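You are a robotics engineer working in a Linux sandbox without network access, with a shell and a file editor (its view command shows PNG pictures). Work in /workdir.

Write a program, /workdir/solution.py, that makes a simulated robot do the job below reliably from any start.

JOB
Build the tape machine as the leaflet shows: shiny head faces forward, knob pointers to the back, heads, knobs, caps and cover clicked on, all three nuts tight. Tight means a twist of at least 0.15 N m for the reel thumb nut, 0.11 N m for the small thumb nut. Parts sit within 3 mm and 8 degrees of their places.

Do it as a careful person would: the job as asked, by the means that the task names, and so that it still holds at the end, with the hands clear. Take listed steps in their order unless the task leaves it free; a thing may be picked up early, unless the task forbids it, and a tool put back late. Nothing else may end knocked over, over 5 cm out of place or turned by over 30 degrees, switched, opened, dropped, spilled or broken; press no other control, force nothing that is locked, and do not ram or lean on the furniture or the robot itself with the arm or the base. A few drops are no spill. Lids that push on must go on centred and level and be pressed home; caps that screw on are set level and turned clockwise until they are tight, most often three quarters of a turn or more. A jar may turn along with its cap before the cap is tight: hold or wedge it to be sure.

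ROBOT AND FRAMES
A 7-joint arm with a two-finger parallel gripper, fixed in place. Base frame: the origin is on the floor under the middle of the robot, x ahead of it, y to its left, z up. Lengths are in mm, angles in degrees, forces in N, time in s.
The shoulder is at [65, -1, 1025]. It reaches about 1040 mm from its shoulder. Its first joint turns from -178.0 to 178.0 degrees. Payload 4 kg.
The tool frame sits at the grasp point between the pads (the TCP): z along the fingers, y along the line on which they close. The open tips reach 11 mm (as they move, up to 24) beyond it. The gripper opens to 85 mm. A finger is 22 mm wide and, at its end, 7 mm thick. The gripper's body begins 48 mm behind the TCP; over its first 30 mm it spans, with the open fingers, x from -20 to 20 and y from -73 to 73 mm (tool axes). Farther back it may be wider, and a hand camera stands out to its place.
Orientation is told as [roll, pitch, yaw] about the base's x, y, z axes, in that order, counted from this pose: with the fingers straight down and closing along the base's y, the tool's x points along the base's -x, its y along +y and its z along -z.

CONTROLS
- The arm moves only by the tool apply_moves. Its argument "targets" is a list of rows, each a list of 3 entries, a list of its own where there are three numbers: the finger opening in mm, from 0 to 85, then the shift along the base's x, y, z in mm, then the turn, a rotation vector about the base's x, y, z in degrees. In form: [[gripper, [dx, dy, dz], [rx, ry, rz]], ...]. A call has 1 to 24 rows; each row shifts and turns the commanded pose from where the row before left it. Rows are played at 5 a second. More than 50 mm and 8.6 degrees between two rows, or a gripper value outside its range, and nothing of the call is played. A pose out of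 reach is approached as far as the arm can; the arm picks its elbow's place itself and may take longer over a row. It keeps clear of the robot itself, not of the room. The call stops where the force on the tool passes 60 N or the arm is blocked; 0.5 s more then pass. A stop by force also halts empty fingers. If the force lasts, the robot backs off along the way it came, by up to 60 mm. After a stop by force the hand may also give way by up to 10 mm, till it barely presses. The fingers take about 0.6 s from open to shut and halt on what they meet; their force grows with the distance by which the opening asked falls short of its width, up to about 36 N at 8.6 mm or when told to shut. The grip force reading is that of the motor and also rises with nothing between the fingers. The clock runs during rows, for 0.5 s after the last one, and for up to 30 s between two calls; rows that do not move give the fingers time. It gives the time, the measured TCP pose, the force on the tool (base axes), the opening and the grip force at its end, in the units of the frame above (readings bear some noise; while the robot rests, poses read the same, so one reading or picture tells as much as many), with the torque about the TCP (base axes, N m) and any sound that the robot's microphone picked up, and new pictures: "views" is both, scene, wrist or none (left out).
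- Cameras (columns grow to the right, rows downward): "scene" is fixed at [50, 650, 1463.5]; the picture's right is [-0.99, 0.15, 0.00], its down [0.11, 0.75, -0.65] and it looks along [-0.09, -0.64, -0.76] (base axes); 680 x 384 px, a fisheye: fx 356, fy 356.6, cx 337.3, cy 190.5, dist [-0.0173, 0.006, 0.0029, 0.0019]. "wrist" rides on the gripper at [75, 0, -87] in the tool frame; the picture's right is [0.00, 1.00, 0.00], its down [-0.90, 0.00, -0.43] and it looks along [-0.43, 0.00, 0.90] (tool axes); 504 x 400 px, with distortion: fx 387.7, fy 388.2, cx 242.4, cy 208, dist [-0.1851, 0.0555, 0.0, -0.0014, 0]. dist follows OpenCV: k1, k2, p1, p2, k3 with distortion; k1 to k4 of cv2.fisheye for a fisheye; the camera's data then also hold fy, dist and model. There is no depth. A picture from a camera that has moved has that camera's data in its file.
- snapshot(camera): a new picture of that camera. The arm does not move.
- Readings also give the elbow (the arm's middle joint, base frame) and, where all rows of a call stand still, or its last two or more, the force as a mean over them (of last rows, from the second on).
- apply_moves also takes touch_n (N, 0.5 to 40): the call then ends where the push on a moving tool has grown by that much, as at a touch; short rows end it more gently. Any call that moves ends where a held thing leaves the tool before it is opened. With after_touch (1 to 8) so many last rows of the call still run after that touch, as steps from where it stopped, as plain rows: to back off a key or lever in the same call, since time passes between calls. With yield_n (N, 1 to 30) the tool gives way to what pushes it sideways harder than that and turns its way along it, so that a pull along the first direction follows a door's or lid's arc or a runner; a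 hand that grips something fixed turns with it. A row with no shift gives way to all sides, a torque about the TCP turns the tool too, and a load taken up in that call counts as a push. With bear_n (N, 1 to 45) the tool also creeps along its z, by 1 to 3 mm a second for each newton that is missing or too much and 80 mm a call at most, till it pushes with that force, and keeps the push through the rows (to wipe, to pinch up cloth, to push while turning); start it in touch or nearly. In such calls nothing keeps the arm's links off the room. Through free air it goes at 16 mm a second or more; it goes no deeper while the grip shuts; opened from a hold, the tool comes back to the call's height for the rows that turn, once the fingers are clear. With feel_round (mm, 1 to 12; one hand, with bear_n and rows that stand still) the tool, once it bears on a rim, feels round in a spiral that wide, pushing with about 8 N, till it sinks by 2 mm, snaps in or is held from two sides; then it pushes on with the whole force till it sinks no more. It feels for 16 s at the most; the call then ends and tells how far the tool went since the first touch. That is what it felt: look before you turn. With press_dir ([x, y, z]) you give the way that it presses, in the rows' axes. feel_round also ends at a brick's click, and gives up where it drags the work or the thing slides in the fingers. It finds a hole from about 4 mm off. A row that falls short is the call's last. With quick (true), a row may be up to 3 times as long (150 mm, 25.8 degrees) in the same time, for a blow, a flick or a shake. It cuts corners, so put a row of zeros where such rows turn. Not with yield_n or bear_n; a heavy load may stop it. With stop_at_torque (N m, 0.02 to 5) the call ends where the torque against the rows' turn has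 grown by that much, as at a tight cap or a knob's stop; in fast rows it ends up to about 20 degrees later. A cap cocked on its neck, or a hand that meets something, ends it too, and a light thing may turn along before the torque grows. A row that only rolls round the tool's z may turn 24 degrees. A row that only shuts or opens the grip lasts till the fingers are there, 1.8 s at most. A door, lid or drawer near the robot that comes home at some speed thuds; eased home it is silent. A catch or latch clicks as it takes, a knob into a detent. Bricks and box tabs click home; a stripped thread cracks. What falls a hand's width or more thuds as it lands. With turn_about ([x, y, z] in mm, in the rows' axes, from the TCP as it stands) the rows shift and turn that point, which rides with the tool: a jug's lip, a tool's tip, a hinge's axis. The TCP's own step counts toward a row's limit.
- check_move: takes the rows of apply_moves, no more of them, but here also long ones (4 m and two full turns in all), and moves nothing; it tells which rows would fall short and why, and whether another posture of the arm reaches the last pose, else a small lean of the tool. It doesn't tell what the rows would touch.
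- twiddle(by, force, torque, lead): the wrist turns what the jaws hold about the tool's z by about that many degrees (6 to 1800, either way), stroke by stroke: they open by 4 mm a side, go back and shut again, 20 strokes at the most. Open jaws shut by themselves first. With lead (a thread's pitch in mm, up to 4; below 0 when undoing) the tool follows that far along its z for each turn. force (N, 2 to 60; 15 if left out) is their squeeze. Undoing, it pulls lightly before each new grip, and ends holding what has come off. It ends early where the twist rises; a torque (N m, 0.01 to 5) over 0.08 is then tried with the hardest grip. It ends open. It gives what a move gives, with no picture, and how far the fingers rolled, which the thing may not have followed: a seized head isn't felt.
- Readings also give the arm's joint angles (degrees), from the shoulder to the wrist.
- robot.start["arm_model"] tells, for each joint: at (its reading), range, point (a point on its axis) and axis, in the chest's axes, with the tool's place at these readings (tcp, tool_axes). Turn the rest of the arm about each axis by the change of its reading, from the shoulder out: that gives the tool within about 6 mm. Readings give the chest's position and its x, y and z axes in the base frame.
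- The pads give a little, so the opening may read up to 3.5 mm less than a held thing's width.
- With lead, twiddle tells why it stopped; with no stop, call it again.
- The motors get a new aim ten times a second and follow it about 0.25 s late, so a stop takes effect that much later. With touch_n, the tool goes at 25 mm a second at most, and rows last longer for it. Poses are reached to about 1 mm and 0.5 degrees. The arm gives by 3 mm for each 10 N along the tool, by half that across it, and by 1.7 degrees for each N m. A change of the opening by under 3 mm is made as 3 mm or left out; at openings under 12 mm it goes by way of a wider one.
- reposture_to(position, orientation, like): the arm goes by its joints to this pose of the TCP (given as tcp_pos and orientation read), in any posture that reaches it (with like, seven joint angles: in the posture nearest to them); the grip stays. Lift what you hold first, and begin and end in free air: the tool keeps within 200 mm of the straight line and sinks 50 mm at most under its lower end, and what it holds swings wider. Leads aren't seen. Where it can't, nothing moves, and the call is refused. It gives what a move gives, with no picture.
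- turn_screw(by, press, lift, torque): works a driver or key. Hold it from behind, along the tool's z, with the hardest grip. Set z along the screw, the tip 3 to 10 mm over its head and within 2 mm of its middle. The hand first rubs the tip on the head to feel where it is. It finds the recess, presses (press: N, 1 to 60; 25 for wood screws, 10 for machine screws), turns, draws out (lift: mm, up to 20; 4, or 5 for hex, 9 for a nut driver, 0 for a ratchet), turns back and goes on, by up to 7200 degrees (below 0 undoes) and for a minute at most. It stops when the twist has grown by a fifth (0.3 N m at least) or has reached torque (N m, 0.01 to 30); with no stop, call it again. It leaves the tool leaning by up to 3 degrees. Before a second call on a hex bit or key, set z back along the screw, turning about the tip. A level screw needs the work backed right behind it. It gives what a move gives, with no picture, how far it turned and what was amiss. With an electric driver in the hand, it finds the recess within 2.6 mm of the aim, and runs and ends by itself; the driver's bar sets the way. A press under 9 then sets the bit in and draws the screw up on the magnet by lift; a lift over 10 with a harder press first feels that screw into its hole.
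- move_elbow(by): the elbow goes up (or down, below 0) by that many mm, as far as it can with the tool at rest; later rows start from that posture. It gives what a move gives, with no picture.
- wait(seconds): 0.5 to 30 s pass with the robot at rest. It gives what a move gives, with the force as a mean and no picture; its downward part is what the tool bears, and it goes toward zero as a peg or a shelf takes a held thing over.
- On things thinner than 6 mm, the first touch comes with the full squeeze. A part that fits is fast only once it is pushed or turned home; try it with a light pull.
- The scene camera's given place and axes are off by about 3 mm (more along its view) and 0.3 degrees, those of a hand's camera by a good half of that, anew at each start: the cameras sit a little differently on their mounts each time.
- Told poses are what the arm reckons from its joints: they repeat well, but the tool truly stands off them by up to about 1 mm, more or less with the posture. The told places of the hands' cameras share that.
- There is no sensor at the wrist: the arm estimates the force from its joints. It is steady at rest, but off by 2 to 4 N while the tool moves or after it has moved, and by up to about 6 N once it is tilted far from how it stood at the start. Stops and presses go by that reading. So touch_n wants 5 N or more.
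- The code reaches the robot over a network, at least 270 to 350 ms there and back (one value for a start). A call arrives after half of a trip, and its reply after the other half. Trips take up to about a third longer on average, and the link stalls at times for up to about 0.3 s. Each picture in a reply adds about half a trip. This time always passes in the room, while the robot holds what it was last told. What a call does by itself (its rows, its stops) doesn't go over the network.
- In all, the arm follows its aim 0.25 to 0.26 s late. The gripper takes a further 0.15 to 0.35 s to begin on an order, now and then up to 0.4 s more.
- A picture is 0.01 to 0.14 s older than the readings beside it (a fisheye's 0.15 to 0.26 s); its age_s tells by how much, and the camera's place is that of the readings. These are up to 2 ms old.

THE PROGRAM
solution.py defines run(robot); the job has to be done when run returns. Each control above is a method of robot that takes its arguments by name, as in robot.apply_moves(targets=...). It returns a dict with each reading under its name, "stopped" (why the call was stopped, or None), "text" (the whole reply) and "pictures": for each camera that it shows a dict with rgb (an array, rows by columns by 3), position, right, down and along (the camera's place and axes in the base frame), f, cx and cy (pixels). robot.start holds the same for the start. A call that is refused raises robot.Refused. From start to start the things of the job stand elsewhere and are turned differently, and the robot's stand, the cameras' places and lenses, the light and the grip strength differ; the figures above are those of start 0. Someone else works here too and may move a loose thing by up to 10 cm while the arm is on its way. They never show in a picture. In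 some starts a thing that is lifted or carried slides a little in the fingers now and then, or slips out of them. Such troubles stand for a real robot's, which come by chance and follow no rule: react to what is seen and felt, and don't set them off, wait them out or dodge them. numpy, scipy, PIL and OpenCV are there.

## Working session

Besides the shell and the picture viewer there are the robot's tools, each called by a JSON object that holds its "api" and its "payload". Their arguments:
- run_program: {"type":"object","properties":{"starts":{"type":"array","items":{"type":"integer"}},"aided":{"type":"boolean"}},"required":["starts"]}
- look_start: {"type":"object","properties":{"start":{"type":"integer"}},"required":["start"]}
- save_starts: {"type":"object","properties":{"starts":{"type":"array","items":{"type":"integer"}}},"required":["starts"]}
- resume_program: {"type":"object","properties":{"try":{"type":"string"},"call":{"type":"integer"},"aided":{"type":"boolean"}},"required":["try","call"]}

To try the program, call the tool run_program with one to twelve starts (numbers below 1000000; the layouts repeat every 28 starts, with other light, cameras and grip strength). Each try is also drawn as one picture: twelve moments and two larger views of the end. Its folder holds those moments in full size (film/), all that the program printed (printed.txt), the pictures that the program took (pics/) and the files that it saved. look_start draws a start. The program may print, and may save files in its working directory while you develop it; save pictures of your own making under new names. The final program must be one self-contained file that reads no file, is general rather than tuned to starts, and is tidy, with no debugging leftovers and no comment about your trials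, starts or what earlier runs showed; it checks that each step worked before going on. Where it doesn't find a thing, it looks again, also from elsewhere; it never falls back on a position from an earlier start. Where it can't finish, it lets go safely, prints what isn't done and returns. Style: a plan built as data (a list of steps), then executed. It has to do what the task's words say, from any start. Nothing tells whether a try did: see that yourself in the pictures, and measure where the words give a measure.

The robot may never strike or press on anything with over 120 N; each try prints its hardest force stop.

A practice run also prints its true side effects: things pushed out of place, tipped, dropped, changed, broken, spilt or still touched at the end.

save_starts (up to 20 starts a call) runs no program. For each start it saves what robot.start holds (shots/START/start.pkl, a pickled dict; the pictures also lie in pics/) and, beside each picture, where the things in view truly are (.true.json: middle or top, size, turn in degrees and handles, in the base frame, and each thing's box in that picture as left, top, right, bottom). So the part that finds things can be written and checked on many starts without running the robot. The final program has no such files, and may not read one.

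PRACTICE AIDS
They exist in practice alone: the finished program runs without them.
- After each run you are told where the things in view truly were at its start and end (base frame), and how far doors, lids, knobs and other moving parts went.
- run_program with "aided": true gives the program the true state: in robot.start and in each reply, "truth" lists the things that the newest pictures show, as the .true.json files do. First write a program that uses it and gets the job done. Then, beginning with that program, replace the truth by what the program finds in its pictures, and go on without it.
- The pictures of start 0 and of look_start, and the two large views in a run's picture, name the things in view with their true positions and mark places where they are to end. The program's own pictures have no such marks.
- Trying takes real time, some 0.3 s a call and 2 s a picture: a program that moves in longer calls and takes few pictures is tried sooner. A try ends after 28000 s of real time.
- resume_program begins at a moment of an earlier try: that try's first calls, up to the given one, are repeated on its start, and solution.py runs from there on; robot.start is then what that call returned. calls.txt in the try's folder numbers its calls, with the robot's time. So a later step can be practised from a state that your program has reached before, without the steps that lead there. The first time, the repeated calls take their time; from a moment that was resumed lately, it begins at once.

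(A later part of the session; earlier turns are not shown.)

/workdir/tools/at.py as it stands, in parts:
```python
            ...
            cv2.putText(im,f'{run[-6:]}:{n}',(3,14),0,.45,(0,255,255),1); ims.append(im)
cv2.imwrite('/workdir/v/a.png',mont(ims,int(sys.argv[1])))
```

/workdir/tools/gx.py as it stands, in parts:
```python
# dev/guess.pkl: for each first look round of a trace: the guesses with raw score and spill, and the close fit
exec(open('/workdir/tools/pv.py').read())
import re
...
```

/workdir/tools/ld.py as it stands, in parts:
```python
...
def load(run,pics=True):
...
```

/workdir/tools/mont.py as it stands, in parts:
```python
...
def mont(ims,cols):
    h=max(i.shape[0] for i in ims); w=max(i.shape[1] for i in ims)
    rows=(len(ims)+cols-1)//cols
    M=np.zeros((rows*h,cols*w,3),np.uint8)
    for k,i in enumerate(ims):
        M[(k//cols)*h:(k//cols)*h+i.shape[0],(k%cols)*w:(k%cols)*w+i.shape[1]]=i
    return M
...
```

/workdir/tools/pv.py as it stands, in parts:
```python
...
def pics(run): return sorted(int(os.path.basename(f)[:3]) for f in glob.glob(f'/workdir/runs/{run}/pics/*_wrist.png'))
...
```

{"api": "run_program", "payload": {"starts": [7034,7035,7036,7037,7038,7039,7040,7041,7042,7043,7044,7045], "aided": false}}

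```text
start 7034: the program ran to its end; ended at 1894 s after 531 calls; force stops 0; side effects: none; picture: runs/042_start7034/film.png
truly, at the start (base frame, mm): tape machine chassis middle [462.0, 121.0, 792.0], turned 85.0 degrees; reel platter middle [433.0, 543.0, 745.0], turned 60.0 degrees; full reel middle [522.0, 401.0, 752.0], turned 159.0 degrees; guide roller middle [422.0, 465.0, 749.0], turned 48.0 degrees; reel platter middle [607.0, -147.0, 745.0], turned 10.0 degrees; empty reel middle [630.0, -281.0, 752.0], turned 53.0 degrees; guide roller middle [364.0, -144.0, 749.0], turned -14.0 degrees; rubber pinch roller middle [371.0, -251.0, 749.0], turned -124.0 degrees; reel thumb nut middle [681.0, 118.0, 747.0], turned -17.0 degrees; roller cap middle [530.0, 507.0, 746.0], turned -92.0 degrees; speed knob middle [619.0, 222.0, 749.0], turned -117.0 degrees; reel thumb nut middle [442.0, -147.0, 747.0], turned -2.0 degrees; roller cap middle [455.0, -342.0, 746.0], turned -147.0 degrees; level knob middle [520.0, -120.0, 749.0], turned 154.0 degrees; erase head middle [268.0, 178.0, 750.0], turned -75.0 degrees; record head middle [623.0, 24.0, 750.0], turned 168.0 degrees
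truly, at the end (base frame, mm): tape machine chassis middle [462.0, 121.0, 792.0], turned 85.0 degrees; full reel middle [410.0, 50.0, 822.0], turned 145.0 degrees; guide roller middle [507.0, 235.0, 809.0], turned 121.0 degrees; reel platter middle [424.0, 200.0, 805.0], turned -3.0 degrees; empty reel middle [425.0, 199.0, 822.0], turned 62.0 degrees; rubber pinch roller middle [552.0, 206.0, 809.0], turned -148.0 degrees; reel thumb nut middle [424.0, 199.0, 841.0], turned 19.0 degrees; roller cap middle [508.0, 235.0, 825.0], turned -161.0 degrees; speed knob middle [539.0, -5.0, 809.0], turned 84.0 degrees; reel thumb nut middle [410.0, 50.0, 841.0], turned -92.0 degrees; level knob middle [543.0, 43.0, 809.0], turned 86.0 degrees; small thumb nut middle [551.0, 207.0, 825.0], turned -98.0 degrees; head cover middle [514.0, 116.0, 828.0], turned -95.0 degrees; tape machine leaflet middle [855.0, 168.0, 873.0], turned -100.0 degrees
The tape machine is built.

start 7035: the program ran to its end; ended at 1640 s after 489 calls; force stops 0; side effects: none; picture: runs/042_start7035/film.png
truly, at the start (base frame, mm): tape machine chassis middle [327.0, -347.0, 792.0], turned 46.0 degrees; reel platter middle [545.0, -379.0, 745.0], turned -77.0 degrees; full reel middle [745.0, -193.0, 752.0], turned -35.0 degrees; guide roller middle [645.0, -134.0, 749.0], turned 127.0 degrees; reel platter middle [15.0, -487.0, 745.0], turned 138.0 degrees; empty reel middle [324.0, -656.0, 752.0], turned -144.0 degrees; guide roller middle [-32.0, -576.0, 749.0], turned 180.0 degrees; rubber pinch roller middle [234.0, -715.0, 749.0], turned -40.0 degrees; reel thumb nut middle [642.0, -424.0, 747.0], turned -26.0 degrees; roller cap middle [479.0, -224.0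, 746.0], turned 69.0 degrees; speed knob middle [493.0, -485.0, 749.0], turned -127.0 degrees; reel thumb nut middle [133.0, -532.0, 747.0], turned -109.0 degrees; roller cap middle [144.0, -447.0, 746.0], turned -144.0 degrees; level knob middle [117.0, -809.0, 749.0], turned 176.0 degrees; erase head middle [498.0, -168.0, 750.0], turned -162.0 degrees; record head middle [90.0, -606.0, 750.0], turned -134.0 degrees
truly, at the end (base frame, mm): tape machine chassis middle [327.0, -347.0, 792.0], turned 46.0 degrees; reel platter middle [347.0, -262.0, 805.0], turned -26.0 degrees; full reel middle [243.0, -370.0, 822.0], turned -124.0 degrees; guide roller middle [434.0, -285.0, 809.0], turned 104.0 degrees; empty reel middle [346.0, -262.0, 822.0], turned -118.0 degrees; guide roller middle [270.0, -456.0, 809.0], turned -155.0 degrees; rubber pinch roller middle [450.0, -335.0, 809.0], turned 12.0 degrees; reel thumb nut middle [346.0, -262.0, 841.0], turned 12.0 degrees; roller cap middle [433.0, -286.0, 825.0], turned -34.0 degrees; speed knob middle [309.0, -493.0, 809.0], turned 47.0 degrees; reel thumb nut middle [242.0, -370.0, 841.0], turned -82.0 degrees; roller cap middle [270.0, -456.0, 825.0], turned 119.0 degrees; level knob middle [342.0, -458.0, 809.0], turned 45.0 degrees; erase head middle [342.0, -409.0, 808.0], turned 46.0 degrees; record head middle [365.0, -384.0, 808.0], turned 46.0 degrees; playback head middle [389.0, -359.0, 808.0], turned 46.0 degrees
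The tape machine is built.

start 7036: the program ran to its end; ended at 1433 s after 408 calls; force stops 0; side effects: none; picture: runs/042_start7036/film.png
truly, at the start (base frame, mm): tape machine chassis middle [414.0, 371.0, 792.0], turned -45.0 degrees; reel platter middle [229.0, 529.0, 745.0], turned 16.0 degrees; full reel middle [560.0, 481.0, 752.0], turned -42.0 degrees; guide roller middle [276.0, 584.0, 749.0], turned -136.0 degrees; reel platter middle [647.0, 14.0, 745.0], turned -43.0 degrees; empty reel middle [701.0, 201.0, 752.0], turned 48.0 degrees; guide roller middle [553.0, 207.0, 749.0], turned -100.0 degrees; rubber pinch roller middle [471.0, 121.0, 749.0], turned 60.0 degrees; reel thumb nut middle [151.0, 379.0, 747.0], turned -174.0 degrees; roller cap middle [478.0, 526.0, 746.0], turned 162.0 degrees; speed knob middle [161.0, 461.0, 749.0], turned -53.0 degrees; reel thumb nut middle [617.0, 270.0, 747.0], turned 139.0 degrees; level knob middle [407.0, 163.0, 749.0], turned 106.0 degrees; erase head middle [330.0, 228.0, 750.0], turned 131.0 degrees; record head middle [683.0, 401.0, 750.0], turned -122.0 degrees; playback head middle [94.0, 498.0, 750.0], turned 40.0 degrees
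truly, at the end (base frame, mm): tape machine chassis middle [414.0, 371.0, 792.0], turned -45.0 degrees; reel platter middle [499.0, 350.0, 805.0], turned -30.0 degrees; full reel middle [392.0, 456.0, 822.0], turned -87.0 degrees; guide roller middle [305.0, 430.0, 809.0], turned -141.0 degrees; empty reel middle [499.0, 350.0, 822.0], turned 42.0 degrees; guide roller middle [473.0, 263.0, 809.0], turned -97.0 degrees; rubber pinch roller middle [423.0, 248.0, 809.0], turned 134.0 degrees; reel thumb nut middle [392.0, 456.0, 841.0], turned 143.0 degrees; roller cap middle [305.0, 430.0, 825.0], turned 126.0 degrees; speed knob middle [268.0, 392.0, 809.0], turned -45.0 degrees; reel thumb nut middle [499.0, 350.0, 841.0], turned 131.0 degrees; roller cap middle [472.0, 263.0, 825.0], turned -122.0 degrees; level knob middle [302.0, 359.0, 809.0], turned -46.0 degrees; erase head middle [352.0, 357.0, 808.0], turned -45.0 degrees; playback head middle [400.0, 309.0, 808.0], turned -45.0 degrees; small thumb nut middle [423.0, 248.0, 825.0], turned 139.0 degrees
The tape machine is built.

start 7037: the program ran to its end; ended at 1851 s after 537 calls; force stops 0; side effects: none; picture: runs/042_start7037/film.png
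truly, at the start (base frame, mm): tape machine chassis middle [507.0, 188.0, 792.0], turned -88.0 degrees; reel platter middle [545.0, 657.0, 745.0], turned -94.0 degrees; full reel middle [590.0, 512.0, 752.0], turned -90.0 degrees; guide roller middle [549.0, 397.0, 749.0], turned 88.0 degrees; reel platter middle [693.0, 122.0, 745.0], turned 84.0 degrees; empty reel middle [693.0, -204.0, 752.0], turned 127.0 degrees; guide roller middle [463.0, -185.0, 749.0], turned -96.0 degrees; rubber pinch roller middle [543.0, -34.0, 749.0], turned -23.0 degrees; reel thumb nut middle [674.0, 367.0, 747.0], turned -33.0 degrees; roller cap middle [408.0, 624.0, 746.0], turned 126.0 degrees; speed knob middle [667.0, 191.0, 749.0], turned -6.0 degrees; reel thumb nut middle [604.0, -89.0, 747.0], turned 118.0 degrees; roller cap middle [715.0, 62.0, 746.0], turned -116.0 degrees; level knob middle [346.0, 224.0, 749.0], turned 151.0 degrees; erase head middle [696.0, 473.0, 750.0], turned 19.0 degrees; record head middle [523.0, -214.0, 750.0], turned -130.0 degrees
truly, at the end (base frame, mm): tape machine chassis middle [507.0, 188.0, 792.0], turned -88.0 degrees; reel platter middle [555.0, 114.0, 805.0], turned -160.0 degrees; full reel middle [549.0, 265.0, 822.0], turned -144.0 degrees; guide roller middle [468.0, 304.0, 809.0], turned 93.0 degrees; empty reel middle [555.0, 115.0, 822.0], turned 119.0 degrees; guide roller middle [477.0, 68.0, 809.0], turned -174.0 degrees; rubber pinch roller middle [430.0, 90.0, 809.0], turned 45.0 degrees; reel thumb nut middle [555.0, 114.0, 841.0], turned -59.0 degrees; roller cap middle [467.0, 304.0, 825.0], turned 133.0 degrees; speed knob middle [414.0, 302.0, 809.0], turned -85.0 degrees; reel thumb nut middle [549.0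, 264.0, 841.0], turned -144.0 degrees; roller cap middle [477.0, 68.0, 825.0], turned -144.0 degrees; level knob middle [416.0, 254.0, 809.0], turned -89.0 degrees; small thumb nut middle [430.0, 90.0, 825.0], turned 71.0 degrees; head cover middle [455.0, 186.0, 828.0], turned 92.0 degrees; tape machine leaflet middle [906.0, 142.0, 873.0], turned -94.0 degrees
The tape machine is built.

start 7038: the program ran to its end; ended at 1473 s after 415 calls; force stops 0; side effects: none; picture: runs/042_start7038/film.png
truly, at the start (base frame, mm): tape machine chassis middle [338.0, 378.0, 792.0], turned -45.0 degrees; reel platter middle [329.0, 696.0, 745.0], turned 55.0 degrees; full reel middle [-28.0, 588.0, 752.0], turned 58.0 degrees; guide roller middle [307.0, 622.0, 749.0], turned -121.0 degrees; reel platter middle [478.0, 474.0, 745.0], turned 22.0 degrees; empty reel middle [727.0, 198.0, 752.0], turned 63.0 degrees; guide roller middle [424.0, 97.0, 749.0], turned -10.0 degrees; rubber pinch roller middle [486.0, 130.0, 749.0], turned 128.0 degrees; reel thumb nut middle [247.0, 217.0, 747.0], turned -74.0 degrees; speed knob middle [211.0, 289.0, 749.0], turned 162.0 degrees; reel thumb nut middle [300.0, 189.0, 747.0], turned 8.0 degrees; roller cap middle [383.0, 123.0, 746.0], turned 30.0 degrees; level knob middle [581.0, 55.0, 749.0], turned 78.0 degrees; erase head middle [254.0, 730.0, 750.0], turned -121.0 degrees; record head middle [469.0, 74.0, 750.0], turned -133.0 degrees; playback head middle [162.0, 566.0, 750.0], turned 26.0 degrees
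truly, at the end (base frame, mm): tape machine chassis middle [338.0, 378.0, 792.0], turned -45.0 degrees; full reel middle [316.0, 463.0, 822.0], turned 22.0 degrees; guide roller middle [229.0, 437.0, 809.0], turned -36.0 degrees; reel platter middle [423.0, 357.0, 805.0], turned -23.0 degrees; empty reel middle [423.0, 358.0, 822.0], turned 48.0 degrees; guide roller middle [397.0, 270.0, 809.0], turned -76.0 degrees; rubber pinch roller middle [348.0, 255.0, 809.0], turned 174.0 degrees; reel thumb nut middle [316.0, 463.0, 841.0], turned -135.0 degrees; roller cap middle [229.0, 437.0, 825.0], turned -169.0 degrees; speed knob middle [192.0, 399.0, 809.0], turned -44.0 degrees; reel thumb nut middle [423.0, 357.0, 841.0], turned -59.0 degrees; roller cap middle [397.0, 270.0, 825.0], turned -17.0 degrees; level knob middle [226.0, 365.0, 809.0], turned -43.0 degrees; erase head middle [276.0, 364.0, 808.0], turned -45.0 degrees; playback head middle [324.0, 316.0, 808.0], turned -44.0 degrees; small thumb nut middle [348.0, 255.0, 825.0], turned 99.0 degrees
The tape machine is built.

start 7039: the program ran to its end; ended at 1075 s after 321 calls; force stops 0; side effects: none; picture: runs/042_start7039/film.png
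truly, at the start (base frame, mm): tape machine chassis middle [455.0, -30.0, 792.0], turned -90.0 degrees; reel platter middle [638.0, 191.0, 745.0], turned -128.0 degrees; full reel middle [566.0, 332.0, 752.0], turned -139.0 degrees; guide roller middle [435.0, 177.0, 749.0], turned 79.0 degrees; reel platter middle [404.0, -312.0, 745.0], turned -148.0 degrees; empty reel middle [469.0, -453.0, 752.0], turned 145.0 degrees; rubber pinch roller middle [302.0, -418.0, 749.0], turned 64.0 degrees; reel thumb nut middle [311.0, 319.0, 747.0], turned -145.0 degrees; roller cap middle [618.0, 107.0, 746.0], turned -68.0 degrees; speed knob middle [468.0, 317.0, 749.0], turned 89.0 degrees; reel thumb nut middle [657.0, -3.0, 747.0], turned -36.0 degrees; level knob middle [674.0, -87.0, 749.0], turned 107.0 degrees; erase head middle [385.0, 187.0, 750.0], turned 147.0 degrees; playback head middle [617.0, 57.0, 750.0], turned -21.0 degrees; head cover middle [303.0, 28.0, 745.0], turned -99.0 degrees
truly, at the end (base frame, mm): tape machine chassis middle [455.0, -30.0, 792.0], turned -90.0 degrees; reel platter middle [638.0, 191.0, 745.0], turned -128.0 degrees; full reel middle [566.0, 332.0, 752.0], turned -139.0 degrees; guide roller middle [420.0, -148.0, 809.0], turned -41.0 degrees; reel platter middle [404.0, -312.0, 745.0], turned -148.0 degrees; empty reel middle [469.0, -453.0, 752.0], turned 145.0 degrees; guide roller middle [420.0, 88.0, 809.0], turned 23.0 degrees; rubber pinch roller middle [375.0, -124.0, 809.0], turned 115.0 degrees; reel thumb nut middle [311.0, 319.0, 747.0], turned -145.0 degrees; roller cap middle [420.0, 88.0, 825.0], turned -68.0 degrees; speed knob middle [367.0, 88.0, 809.0], turned -89.0 degrees; reel thumb nut middle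 [657.0, -3.0, 747.0], turned -36.0 degrees; level knob middle [367.0, 40.0, 809.0], turned -89.0 degrees; erase head middle [402.0, 4.0, 808.0], turned -90.0 degrees; record head middle [402.0, -30.0, 808.0], turned -90.0 degrees; playback head middle [402.0, -64.0, 808.0], turned -89.0 degrees
Stopped: there is no room to grip the head cover.
Not done: step 6, head cover; step 7, left reel platter; step 7, right reel platter; step 8, full reel; step 8, empty reel; step 9, left reel thumb nut; step 9, right reel thumb nut

start 7040: the program ran to its end; ended at 1469 s after 422 calls; force stops 0; side effects: none; picture: runs/042_start7040/film.png
truly, at the start (base frame, mm): tape machine chassis middle [321.0, 479.0, 792.0], turned -139.0 degrees; reel platter middle [257.0, 668.0, 745.0], turned -28.0 degrees; full reel middle [91.0, 806.0, 752.0], turned 42.0 degrees; guide roller middle [70.0, 545.0, 749.0], turned -124.0 degrees; reel platter middle [516.0, 410.0, 745.0], turned -129.0 degrees; empty reel middle [679.0, 254.0, 752.0], turned -163.0 degrees; guide roller middle [411.0, 215.0, 749.0], turned 13.0 degrees; rubber pinch roller middle [586.0, 42.0, 749.0], turned -57.0 degrees; reel thumb nut middle [115.0, 386.0, 747.0], turned 74.0 degrees; roller cap middle [-34.0, 510.0, 746.0], turned -169.0 degrees; speed knob middle [315.0, 720.0, 749.0], turned 59.0 degrees; reel thumb nut middle [561.0, 131.0, 747.0], turned 80.0 degrees; roller cap middle [481.0, 176.0, 746.0], turned 114.0 degrees; level knob middle [395.0, 270.0, 749.0], turned -160.0 degrees; erase head middle [89.0, 488.0, 750.0], turned -88.0 degrees; record head middle [473.0, 343.0, 750.0], turned -134.0 degrees
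truly, at the end (base frame, mm): tape machine chassis middle [321.0, 479.0, 792.0], turned -139.0 degrees; reel platter middle [294.0, 396.0, 805.0], turned -89.0 degrees; full reel middle [407.0, 493.0, 822.0], turned -47.0 degrees; guide roller middle [209.0, 429.0, 809.0], turned -123.0 degrees; empty reel middle [294.0, 396.0, 822.0], turned -163.0 degrees; rubber pinch roller middle [197.0, 478.0, 809.0], turned 33.0 degrees; reel thumb nut middle [407.0, 493.0, 841.0], turned 2.0 degrees; roller cap middle [388.0, 582.0, 825.0], turned 163.0 degrees; speed knob middle [353.0, 622.0, 809.0], turned -140.0 degrees; reel thumb nut middle [294.0, 396.0, 841.0], turned 27.0 degrees; roller cap middle [209.0, 428.0, 825.0], turned 126.0 degrees; level knob middle [317.0, 591.0, 809.0], turned -140.0 degrees; erase head middle [312.0, 541.0, 808.0], turned -139.0 degrees; record head middle [286.0, 519.0, 808.0], turned -139.0 degrees; playback head middle [261.0, 497.0, 808.0], turned -139.0 degrees; small thumb nut middle [197.0, 479.0, 825.0], turned 154.0 degrees
The tape machine is built.

start 7041: the program ran to its end; ended at 1399 s after 400 calls; force stops 0; side effects: none; picture: runs/042_start7041/film.png
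truly, at the start (base frame, mm): tape machine chassis middle [533.0, -64.0, 792.0], turned -7.0 degrees; reel platter middle [485.0, 438.0, 745.0], turned -13.0 degrees; full reel middle [622.0, 302.0, 752.0], turned -50.0 degrees; guide roller middle [424.0, 165.0, 749.0], turned -110.0 degrees; reel platter middle [604.0, -269.0, 745.0], turned 25.0 degrees; empty reel middle [412.0, -293.0, 752.0], turned 87.0 degrees; guide roller middle [572.0, -481.0, 749.0], turned -146.0 degrees; rubber pinch roller middle [381.0, -395.0, 749.0], turned -177.0 degrees; reel thumb nut middle [410.0, 416.0, 747.0], turned 162.0 degrees; speed knob middle [340.0, 118.0, 749.0], turned 57.0 degrees; reel thumb nut middle [293.0, -313.0, 747.0], turned 106.0 degrees; roller cap middle [426.0, -381.0, 746.0], turned -6.0 degrees; level knob middle [532.0, -250.0, 749.0], turned 48.0 degrees; erase head middle [492.0, 187.0, 750.0], turned -152.0 degrees; record head middle [424.0, -444.0, 750.0], turned 100.0 degrees; playback head middle [275.0, 84.0, 750.0], turned 163.0 degrees
truly, at the end (base frame, mm): tape machine chassis middle [533.0, -64.0, 792.0], turned -7.0 degrees; full reel middle [464.0, -11.0, 822.0], turned -62.0 degrees; guide roller middle [411.0, -85.0, 809.0], turned -87.0 degrees; reel platter middle [613.0, -28.0, 805.0], turned 19.0 degrees; empty reel middle [613.0, -28.0, 822.0], turned 80.0 degrees; guide roller middle [646.0, -113.0, 809.0], turned -144.0 degrees; rubber pinch roller middle [616.0, -155.0, 809.0], turned 105.0 degrees; reel thumb nut middle [464.0, -10.0, 841.0], turned 140.0 degrees; speed knob middle [405.0, -137.0, 809.0], turned -7.0 degrees; reel thumb nut middle [613.0, -28.0, 841.0], turned 139.0 degrees; roller cap middle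 [646.0, -113.0, 825.0], turned -13.0 degrees; level knob middle [453.0, -143.0, 809.0], turned -5.0 degrees; erase head middle [493.0, -113.0, 808.0], turned -7.0 degrees; record head middle [526.0, -117.0, 808.0], turned -6.0 degrees; playback head middle [560.0, -121.0, 808.0], turned -6.0 degrees; small thumb nut middle [616.0, -156.0, 825.0], turned 79.0 degrees
The tape machine is built.

start 7042: the program ran to its end; ended at 1436 s after 402 calls; force stops 0; side effects: none; picture: runs/042_start7042/film.png
truly, at the start (base frame, mm): tape machine chassis middle [509.0, 74.0, 792.0], turned -91.0 degrees; reel platter middle [675.0, 153.0, 745.0], turned -71.0 degrees; full reel middle [719.0, 507.0, 752.0], turned 80.0 degrees; guide roller middle [446.0, 308.0, 749.0], turned 87.0 degrees; reel platter middle [533.0, -203.0, 745.0], turned 17.0 degrees; empty reel middle [532.0, -368.0, 752.0], turned 47.0 degrees; guide roller middle [703.0, -61.0, 749.0], turned -149.0 degrees; rubber pinch roller middle [383.0, -185.0, 749.0], turned 153.0 degrees; reel thumb nut middle [590.0, 424.0, 747.0], turned -86.0 degrees; roller cap middle [544.0, 466.0, 746.0], turned -81.0 degrees; speed knob middle [531.0, 314.0, 749.0], turned -129.0 degrees; reel thumb nut middle [693.0, -136.0, 747.0], turned 49.0 degrees; roller cap middle [446.0, -185.0, 746.0], turned -78.0 degrees; level knob middle [339.0, -15.0, 749.0], turned -33.0 degrees; erase head middle [337.0, 84.0, 750.0], turned 153.0 degrees; record head middle [417.0, -273.0, 750.0], turned 111.0 degrees
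truly, at the end (base frame, mm): tape machine chassis middle [509.0, 74.0, 792.0], turned -91.0 degrees; reel platter middle [554.0, -1.0, 805.0], turned -92.0 degrees; full reel middle [555.0, 149.0, 822.0], turned 8.0 degrees; guide roller middle [476.0, 193.0, 809.0], turned 126.0 degrees; empty reel middle [553.0, -1.0, 822.0], turned 45.0 degrees; guide roller middle [473.0, -44.0, 809.0], turned 110.0 degrees; rubber pinch roller middle [427.0, -19.0, 809.0], turned -148.0 degrees; reel thumb nut middle [556.0, 148.0, 841.0], turned -107.0 degrees; roller cap middle [476.0, 192.0, 825.0], turned -102.0 degrees; speed knob middle [423.0, 193.0, 809.0], turned -93.0 degrees; reel thumb nut middle [553.0, -2.0, 841.0], turned 38.0 degrees; roller cap middle [473.0, -44.0, 825.0], turned -109.0 degrees; level knob middle [422.0, 145.0, 809.0], turned -91.0 degrees; erase head middle [456.0, 109.0, 809.0], turned -91.0 degrees; record head middle [456.0, 75.0, 809.0], turned -91.0 degrees; playback head middle [455.0, 41.0, 808.0], turned -91.0 degrees
The tape machine is built.

start 7043: the program ran to its end; ended at 1451 s after 421 calls; force stops 0; side effects: none; picture: runs/042_start7043/film.png
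truly, at the start (base frame, mm): tape machine chassis middle [505.0, 29.0, 792.0], turned -2.0 degrees; reel platter middle [527.0, 212.0, 745.0], turned -36.0 degrees; full reel middle [559.0, 525.0, 752.0], turned 169.0 degrees; reel platter middle [362.0, -387.0, 745.0], turned 76.0 degrees; empty reel middle [477.0, -212.0, 752.0], turned -90.0 degrees; guide roller middle [337.0, -200.0, 749.0], turned -97.0 degrees; rubber pinch roller middle [692.0, -155.0, 749.0], turned -101.0 degrees; speed knob middle [302.0, 143.0, 749.0], turned 169.0 degrees; reel thumb nut middle [307.0, -85.0, 747.0], turned -17.0 degrees; roller cap middle [363.0, -244.0, 746.0], turned -141.0 degrees; level knob middle [285.0, -13.0, 749.0], turned -13.0 degrees; erase head middle [661.0, 306.0, 750.0], turned -136.0 degrees; record head middle [554.0, -122.0, 750.0], turned -144.0 degrees; small thumb nut middle [665.0, -291.0, 746.0], turned 8.0 degrees; head cover middle [328.0, 265.0, 745.0], turned 87.0 degrees; tape machine leaflet middle [798.0, 164.0, 873.0], turned -93.0 degrees
truly, at the end (base frame, mm): tape machine chassis middle [505.0, 29.0, 792.0], turned -2.0 degrees; reel platter middle [582.0, 72.0, 805.0], turned -39.0 degrees; full reel middle [431.0, 77.0, 822.0], turned 177.0 degrees; guide roller middle [621.0, -10.0, 809.0], turned -100.0 degrees; empty reel middle [582.0, 71.0, 822.0], turned -92.0 degrees; guide roller middle [386.0, -1.0, 809.0], turned -9.0 degrees; rubber pinch roller middle [595.0, -55.0, 809.0], turned -173.0 degrees; reel thumb nut middle [582.0, 71.0, 841.0], turned 81.0 degrees; roller cap middle [386.0, -1.0, 825.0], turned 129.0 degrees; speed knob middle [383.0, -54.0, 809.0], turned -2.0 degrees; reel thumb nut middle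 [432.0, 77.0, 841.0], turned -41.0 degrees; roller cap middle [621.0, -10.0, 825.0], turned -142.0 degrees; level knob middle [431.0, -56.0, 809.0], turned -3.0 degrees; record head middle [503.0, -24.0, 808.0], turned -2.0 degrees; playback head middle [537.0, -25.0, 808.0], turned -2.0 degrees; small thumb nut middle [596.0, -55.0, 825.0], turned 25.0 degrees
The tape machine is built.

start 7044: the program ran to its end; ended at 1542 s after 456 calls; force stops 0; side effects: none; picture: runs/042_start7044/film.png
truly, at the start (base frame, mm): tape machine chassis middle [352.0, 474.0, 792.0], turned -45.0 degrees; reel platter middle [-41.0, 677.0, 745.0], turned -166.0 degrees; full reel middle [213.0, 829.0, 752.0], turned 127.0 degrees; guide roller middle [519.0, 649.0, 749.0], turned -159.0 degrees; reel platter middle [492.0, 266.0, 745.0], turned -41.0 degrees; empty reel middle [716.0, 333.0, 752.0], turned -4.0 degrees; guide roller middle [498.0, 343.0, 749.0], turned 35.0 degrees; rubber pinch roller middle [450.0, 200.0, 749.0], turned -69.0 degrees; reel thumb nut middle [124.0, 576.0, 747.0], turned -169.0 degrees; roller cap middle [203.0, 647.0, 746.0], turned 22.0 degrees; speed knob middle [401.0, 727.0, 749.0], turned 38.0 degrees; reel thumb nut middle [579.0, 162.0, 747.0], turned -152.0 degrees; roller cap middle [307.0, 298.0, 746.0], turned 21.0 degrees; level knob middle [586.0, 444.0, 749.0], turned -171.0 degrees; erase head middle [93.0, 665.0, 750.0], turned 126.0 degrees; record head middle [573.0, 393.0, 750.0], turned 88.0 degrees
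truly, at the end (base frame, mm): tape machine chassis middle [352.0, 474.0, 792.0], turned -45.0 degrees; reel platter middle [437.0, 453.0, 805.0], turned 150.0 degrees; full reel middle [331.0, 560.0, 822.0], turned 76.0 degrees; guide roller middle [411.0, 366.0, 809.0], turned 96.0 degrees; empty reel middle [437.0, 453.0, 822.0], turned -10.0 degrees; guide roller middle [243.0, 533.0, 809.0], turned -151.0 degrees; rubber pinch roller middle [360.0, 350.0, 809.0], turned -14.0 degrees; reel thumb nut middle [437.0, 453.0, 841.0], turned 137.0 degrees; roller cap middle [244.0, 533.0, 825.0], turned -23.0 degrees; speed knob middle [206.0, 496.0, 809.0], turned -43.0 degrees; reel thumb nut middle [331.0, 559.0, 841.0], turned -159.0 degrees; roller cap middle [410.0, 366.0, 825.0], turned 160.0 degrees; level knob middle [240.0, 462.0, 809.0], turned -46.0 degrees; erase head middle [290.0, 460.0, 808.0], turned -45.0 degrees; record head middle [314.0, 436.0, 808.0], turned -45.0 degrees; playback head middle [338.0, 412.0, 808.0], turned -45.0 degrees
The tape machine is built.

start 7045: the program ran to its end; ended at 1702 s after 525 calls; force stops 0; side effects: none; picture: runs/042_start7045/film.png
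truly, at the start (base frame, mm): tape machine chassis middle [604.0, 99.0, 792.0], turned -87.0 degrees; reel platter middle [778.0, 280.0, 745.0], turned 104.0 degrees; full reel middle [808.0, 441.0, 752.0], turned -66.0 degrees; guide roller middle [442.0, 395.0, 749.0], turned 12.0 degrees; reel platter middle [784.0, 5.0, 745.0], turned -43.0 degrees; empty reel middle [724.0, -183.0, 752.0], turned -123.0 degrees; guide roller middle [519.0, -311.0, 749.0], turned 4.0 degrees; rubber pinch roller middle [487.0, -240.0, 749.0], turned -59.0 degrees; reel thumb nut middle [769.0, 93.0, 747.0], turned -179.0 degrees; roller cap middle [450.0, 95.0, 746.0], turned 152.0 degrees; speed knob middle [668.0, 491.0, 749.0], turned -122.0 degrees; reel thumb nut middle [550.0, -125.0, 747.0], turned 15.0 degrees; roller cap middle [451.0, -40.0, 746.0], turned 25.0 degrees; level knob middle [856.0, -319.0, 749.0], turned 158.0 degrees; erase head middle [545.0, 491.0, 750.0], turned -116.0 degrees; record head middle [435.0, -234.0, 750.0], turned 154.0 degrees
truly, at the end (base frame, mm): tape machine chassis middle [603.0, 99.0, 792.0], turned -87.0 degrees; reel platter middle [651.0, 26.0, 805.0], turned 48.0 degrees; full reel middle [645.0, 176.0, 822.0], turned -134.0 degrees; guide roller middle [574.0, -20.0, 809.0], turned -117.0 degrees; empty reel middle [651.0, 26.0, 822.0], turned -120.0 degrees; guide roller middle [563.0, 215.0, 809.0], turned 84.0 degrees; rubber pinch roller middle [527.0, 1.0, 809.0], turned 2.0 degrees; reel thumb nut middle [652.0, 26.0, 841.0], turned 150.0 degrees; roller cap middle [563.0, 215.0, 825.0], turned 125.0 degrees; speed knob middle [510.0, 213.0, 809.0], turned -89.0 degrees; reel thumb nut middle [645.0, 176.0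, 841.0], turned 115.0 degrees; roller cap middle [574.0, -20.0, 825.0], turned -23.0 degrees; level knob middle [512.0, 165.0, 809.0], turned -87.0 degrees; erase head middle [548.0, 131.0, 808.0], turned -87.0 degrees; playback head middle [551.0, 63.0, 809.0], turned -87.0 degrees; small thumb nut middle [527.0, 1.0, 825.0], turned 108.0 degrees
The tape machine is built.
```

```bash
cd /workdir; cat runs/042_start7039/printed.txt; ls runs/042_start7039 runs/042_start7039/pics | tail -130 | tr '\n' ' '; tail -75 runs/042_start7039/calls.txt | tr '\n' ';'; cat tools/pv.py
```

```text
Stopped: there is no room to grip the head cover.
Not done: step 6, head cover; step 7, left reel platter; step 7, right reel platter; step 8, full reel; step 8, empty reel; step 9, left reel thumb nut; step 9, right reel thumb nut
202_wrist.json 202_wrist.png 205_wrist.json 205_wrist.png 206_wrist.json 206_wrist.png 208_wrist.json 208_wrist.png 216_wrist.json 216_wrist.png 217_wrist.json 217_wrist.png 220_wrist.json 220_wrist.png 221_wrist.json 221_wrist.png 224_wrist.json 224_wrist.png 231_wrist.json 231_wrist.png 232_wrist.json 232_wrist.png 236_wrist.json 236_wrist.png 238_wrist.json 238_wrist.png 240_wrist.json 240_wrist.png 258_wrist.json 258_wrist.png 259_wrist.json 259_wrist.png 262_wrist.json 262_wrist.png 265_wrist.json 265_wrist.png 267_wrist.json 267_wrist.png 283_wrist.json 283_wrist.png 284_wrist.json 284_wrist.png 287_wrist.json 287_wrist.png 288_wrist.json 288_wrist.png 290_wrist.json 290_wrist.png 306_wrist.json 306_wrist.png 309_wrist.json 309_wrist.png 313_wrist.json 313_wrist.png 314_wrist.json 314_wrist.png 315_wrist.json 315_wrist.png 316_wrist.json 316_wrist.png 317_wrist.json 317_wrist.png 318_wrist.json 318_wrist.png 319_wrist.json 319_wrist.png 323_wrist.json 323_wrist.png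 324_wrist.json 324_wrist.png 325_wrist.json 325_wrist.png 326_wrist.json 326_wrist.png 327_wrist.json 327_wrist.png 328_wrist.json 328_wrist.png 329_wrist.json 329_wrist.png 330_wrist.json 330_wrist.png 334_wrist.json 334_wrist.png 335_wrist.json 335_wrist.png 336_wrist.json 336_wrist.png 337_wrist.json 337_wrist.png 338_wrist.json 338_wrist.png 339_wrist.json 339_wrist.png 340_wrist.json 340_wrist.png 341_wrist.json 341_wrist.png 347_wrist.json 347_wrist.png 348_wrist.json 348_wrist.png 349_wrist.json 349_wrist.png 350_wrist.json 350_wrist.png 351_wrist.json 351_wrist.png 352_wrist.json 352_wrist.png 353_wrist.json 353_wrist.png 354_wrist.json 354_wrist.png 358_wrist.json 358_wrist.png 359_wrist.json 359_wrist.png 360_wrist.json 360_wrist.png 361_wrist.json 361_wrist.png 362_wrist.json 362_wrist.png 363_wrist.json 363_wrist.png 364_wrist.json 364_wrist.png 365_wrist.json 365_wrist.png 247 734.4 s apply_moves;248 736.0 s apply_moves;249 739.7 s apply_moves;250 741.0 s apply_moves;251 742.4 s apply_moves;252 744.8 s apply_moves;253 746.4 s apply_moves;254 748.4 s apply_moves;255 750.4 s apply_moves;256 752.4 s apply_moves;257 754.2 s apply_moves;258 755.3 s apply_moves;259 757.1 s apply_moves;260 758.3 s apply_moves;261 760.8 s apply_moves;262 762.8 s apply_moves;263 763.8 s apply_moves;264 765.2 s apply_moves;265 767.3 s apply_moves;266 768.3 s apply_moves;267 772.0 s apply_moves;268 774.1 s apply_moves;269 781.2 s reposture_to;270 783.9 s apply_moves;271 787.5 s apply_moves;272 790.9 s apply_moves;273 794.5 s apply_moves;274 798.3 s apply_moves;275 802.1 s apply_moves;276 805.9 s apply_moves;277 833.8 s apply_moves;278 834.8 s apply_moves;279 837.3 s apply_moves;280 840.7 s apply_moves;281 844.3 s apply_moves;282 847.7 s apply_moves;283 851.2 s apply_moves;284 855.0 s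 apply_moves;285 859.0 s apply_moves;286 862.8 s apply_moves;287 889.3 s apply_moves;288 890.3 s apply_moves;289 892.7 s apply_moves;290 896.1 s apply_moves;291 899.7 s apply_moves;292 903.1 s apply_moves;293 906.5 s apply_moves;294 910.4 s apply_moves;295 914.4 s apply_moves;296 918.2 s apply_moves;297 945.4 s apply_moves;298 946.4 s apply_moves;299 948.7 s apply_moves;300 955.3 s reposture_to;301 959.1 s apply_moves;302 962.5 s apply_moves;303 966.1 s apply_moves;304 969.5 s apply_moves;305 973.1 s apply_moves;306 976.9 s apply_moves;307 980.9 s apply_moves;308 984.8 s apply_moves;309 1013.1 s apply_moves;310 1014.1 s apply_moves;311 1016.1 s apply_moves;312 1019.5 s apply_moves;313 1022.9 s apply_moves;314 1026.3 s apply_moves;315 1030.5 s apply_moves;316 1034.3 s apply_moves;317 1038.3 s apply_moves;318 1042.2 s apply_moves;319 1072.1 s apply_moves;320 1073.1 s apply_moves;321 1074.4 s apply_moves;# views rebuilt from the pictures of any run (no replies needed)
exec(open('/workdir/tools/st.py').read().split("def draw")[0])
import json
def pics(run): return sorted(int(os.path.basename(f)[:3]) for f in glob.glob(f'/workdir/runs/{run}/pics/*_wrist.png'))
def PV(run,n,lens,opening=85.):
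    p=json.load(open(f'/workdir/runs/{run}/pics/{n:03d}_wrist.json')); p['rgb']=cv2.imread(f'/workdir/runs/{run}/pics/{n:03d}_wrist.png')[...,::-1]
    for k in('position','right','down','along'): p[k]=np.array(p[k])
    C=np.array([p['right'],p['down'],p['along']]).T; c=np.array([[0,1,0],[.9025,0,.4308],[.4308,0,-.9025]]).T
    u,_,v=np.linalg.svd(C@c.T); h=np.eye(4); h[:3,:3]=u@v; h[:3,3]=p['position']-h[:3,:3]@np.array(CAMERA)
    return View(p,lens,h,opening)
def cut(v,c,half,size=150):
    u=v.project(np.array([c],float))[0]; h=half*390/length(v.eye-c); s=size/2/h; M=np.array([[s,0,size/2-s*u[0]],[0,s,size/2-s*u[1]]])
    im=cv2.warpAffine(np.ascontiguousarray(v.told['rgb'][...,::-1]),M,(size,size),flags=cv2.INTER_CUBIC)
    return (255*(im/255.)**.7).astype(np.uint8),M
def overlay(v,k,f,c,size=200):
    im,M=cut(v,c,k.radius*1.2+10,size); R=k.solid.ridges; e=carry(inverse(f),v.eye)-R[:,:3]; a,b=(e*R[:,6:9]).sum(1)>0,(e*R[:,9:12]).sum(1)>0
    for p in v.project(carry(f,R[(a!=b)|(a&b&(R[:,5]==0)),:3]))@M[:,:2].T+M[:,2]: cv2.circle(im,tuple((p*16).astype(int).tolist()),14,(255,0,255),-1,cv2.LINE_AA,4)
    return im
def parts_of(views,k,f):
    o=[]
    for v in views:
        L=Likeness(v,k.solid); F=f[None]; sk,w=L.of_paints(F,L.skin)
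        o.append((L.of_ridges(F,1.0)[0],(sk/(w+1e-3))[0],.3*L.of_paints(F,L.details)[0][0]))
    return np.array(o)
```

View /workdir/runs/042_start7039/film.png

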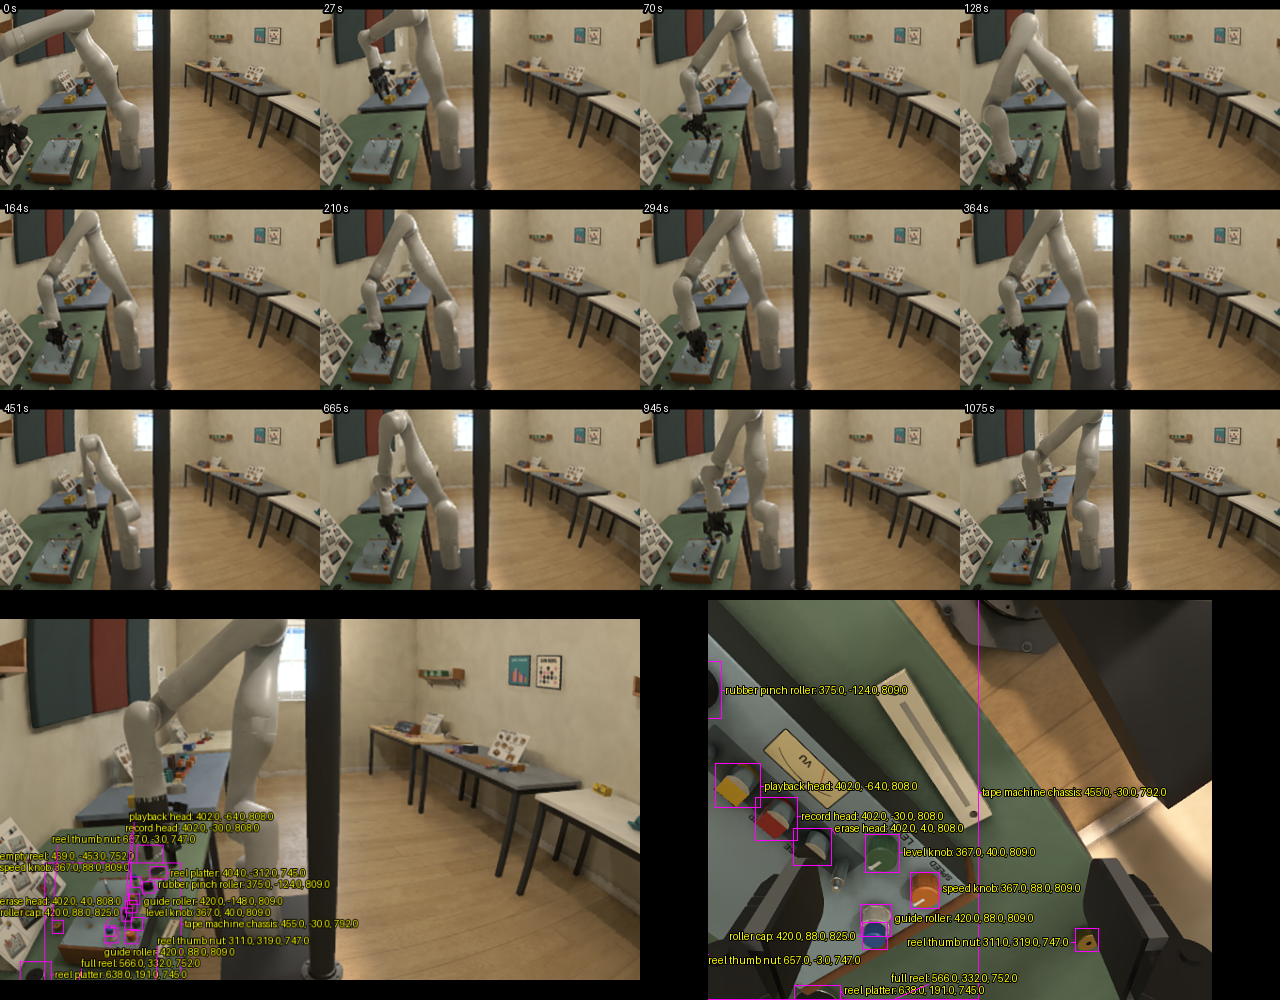

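```bash
cd /workdir; cat tools/st.py | head -30; for d in runs/*/state.pkl; do n=${d#*start}; n=${n%/*}; if [ $((n % 28)) -eq 11 ]; then echo $d; fi; done; ls shots | tr '\n' ' '; python3 - <<'EOF'
import json,glob
for f in glob.glob('/workdir/shots/11/pics/*.true.json'):
    for t in json.load(open(f)):
        if isinstance(t,dict) and 'cover' in t.get('name',''): print(f,t)
EOF
```

```text
exec(open('/workdir/tools/ld.py').read())
BY={k.name:k for k in dict.fromkeys(s.kind for s in PLAN)}
class Fake:
    start={'tcp_pos':[400,0,1000],'orientation':[0,0,180],'gripper_width':85,'joint angles':[0]*7}
def state(run):
    s=pickle.load(open(f'/workdir/runs/{run}/state.pkl','rb')); S=Builder(Fake); S.tone=s['tone']; S.arm.lens[:]=s['lens']
    S.bench=Bench(s['deck'],s['leaflet'],s['bare'],[Part(BY[n],f,c) for n,f,c in s['loose']]); return S
def draw(B,sc=.35):
    im=np.zeros((int(1900*sc),int(1300*sc),3),np.uint8); px=lambda p:(int((p[0]+200)*sc),int((950-p[1])*sc))
    for p in BENCH_PLACES[B.bare]: cv2.circle(im,px(p),2,(40,80,40),-1)
    for p in B.obstacles(): cv2.circle(im,px(p),0,(255,255,255),-1)
    for p in B.loose: cv2.putText(im,p.kind.name[:3]+'%d'%(100*p.score),px(place_of(p.frame)+(10,0,0)),0,.33,(0,255,255),1)
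    cv2.circle(im,px(SHOULDER),int(716*sc),(0,0,255),1); return im
def feas(S):
    o=[]
    for st in PLAN:
        c=[p for p in S.bench.loose if p.kind is st.kind]
        if c:
            p=max(c,key=lambda p:p.score)
            try:
                g,ok=S.choose_grip(p,st)
                if not ok: e=Rotation.from_matrix(g.hand[:3,:3]).as_euler('xyz',degrees=True); o.append(f'{p.kind.name[:10]} r{distance_out(place_of(p.frame)):.0f} lean{e[1]:.0f} roll{e[0]:.0f} skew{g.skew} x{g.hand[0,3]:.0f}'.replace(' roll0','').replace(' skew0.0',''))
            except Trouble: o.append(f'NO {p.kind.name} r{distance_out(place_of(p.frame)):.0f}')
            S.bench.loose.remove(p)
        else: o.append('missing '+st.kind.name)
        O=S.bench.obstacles()
        if min(S.seating(st,S.bench.seat(st),g,O)[0] for g in grip_choices(st.kind)[0][:4 if st.kind.flats else 1 if not st.kind.symmetry else 36])==np.inf: o.append(f'NOSEAT {st}')
        if st.kind.fit=='screw':
            m=min(clearance(S.bench.seat(st)@st.kind.hold(t),st.kind.width()+8,O) for t in range(0,360,15))
            if m<0.5: o.append(f'swing {st} {m:.0f}')
runs/016_start2811/state.pkl
runs/017_start2811/state.pkl
0 1 10 11 12 13 14 15 16 17 18 19 2 20 21 22 23 24 25 26 27 3 3001 3002 3003 3004 3005 3006 3007 3008 3009 3010 3011 3012 3013 3014 3015 3016 3017 3018 3019 3020 3021 3022 3023 3024 3025 3026 3027 3028 3029 3030 3031 3032 3033 3034 3035 3036 3037 3038 3039 3040 3041 3042 3043 3044 3045 3046 3047 3048 3049 3050 3051 3052 3053 3054 3055 3056 3057 3058 3059 3060 4 5 6 7 8 9 
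```

```bash
cd /workdir; python3 - <<'EOF'
exec(open('/workdir/tools/pv.py').read())
run='042_start7039'; P=pics(run); print(P)
sel=[p for p in P if p<22]+[p for p in P if 300<p<332]
ims=[]
for n in sel:
    im=cv2.imread(f'/workdir/runs/{run}/pics/{n:03d}_wrist.png'); im=cv2.resize(im,None,fx=.5,fy=.5,interpolation=cv2.INTER_AREA); cv2.putText(im,str(n),(3,14),0,.5,(0,255,255),1); ims.append(im)
cv2.imwrite('/workdir/v/a.png',mont(ims,6))
EOF
```

```text
[0, 6, 7, 9, 10, 12, 13, 14, 16, 17, 19, 20, 22, 24, 25, 27, 28, 30, 31, 35, 37, 39, 46, 50, 51, 53, 71, 72, 76, 77, 80, 97, 98, 102, 103, 105, 124, 126, 130, 132, 135, 141, 154, 157, 160, 162, 166, 171, 185, 186, 190, 191, 193, 201, 202, 205, 206, 208, 216, 217, 220, 221, 224, 231, 232, 236, 238, 240, 258, 259, 262, 265, 267, 283, 284, 287, 288, 290, 306, 309, 313, 314, 315, 316, 317, 318, 319, 323, 324, 325, 326, 327, 328, 329, 330, 334, 335, 336, 337, 338, 339, 340, 341, 347, 348, 349, 350, 351, 352, 353, 354, 358, 359, 360, 361, 362, 363, 364, 365]
```

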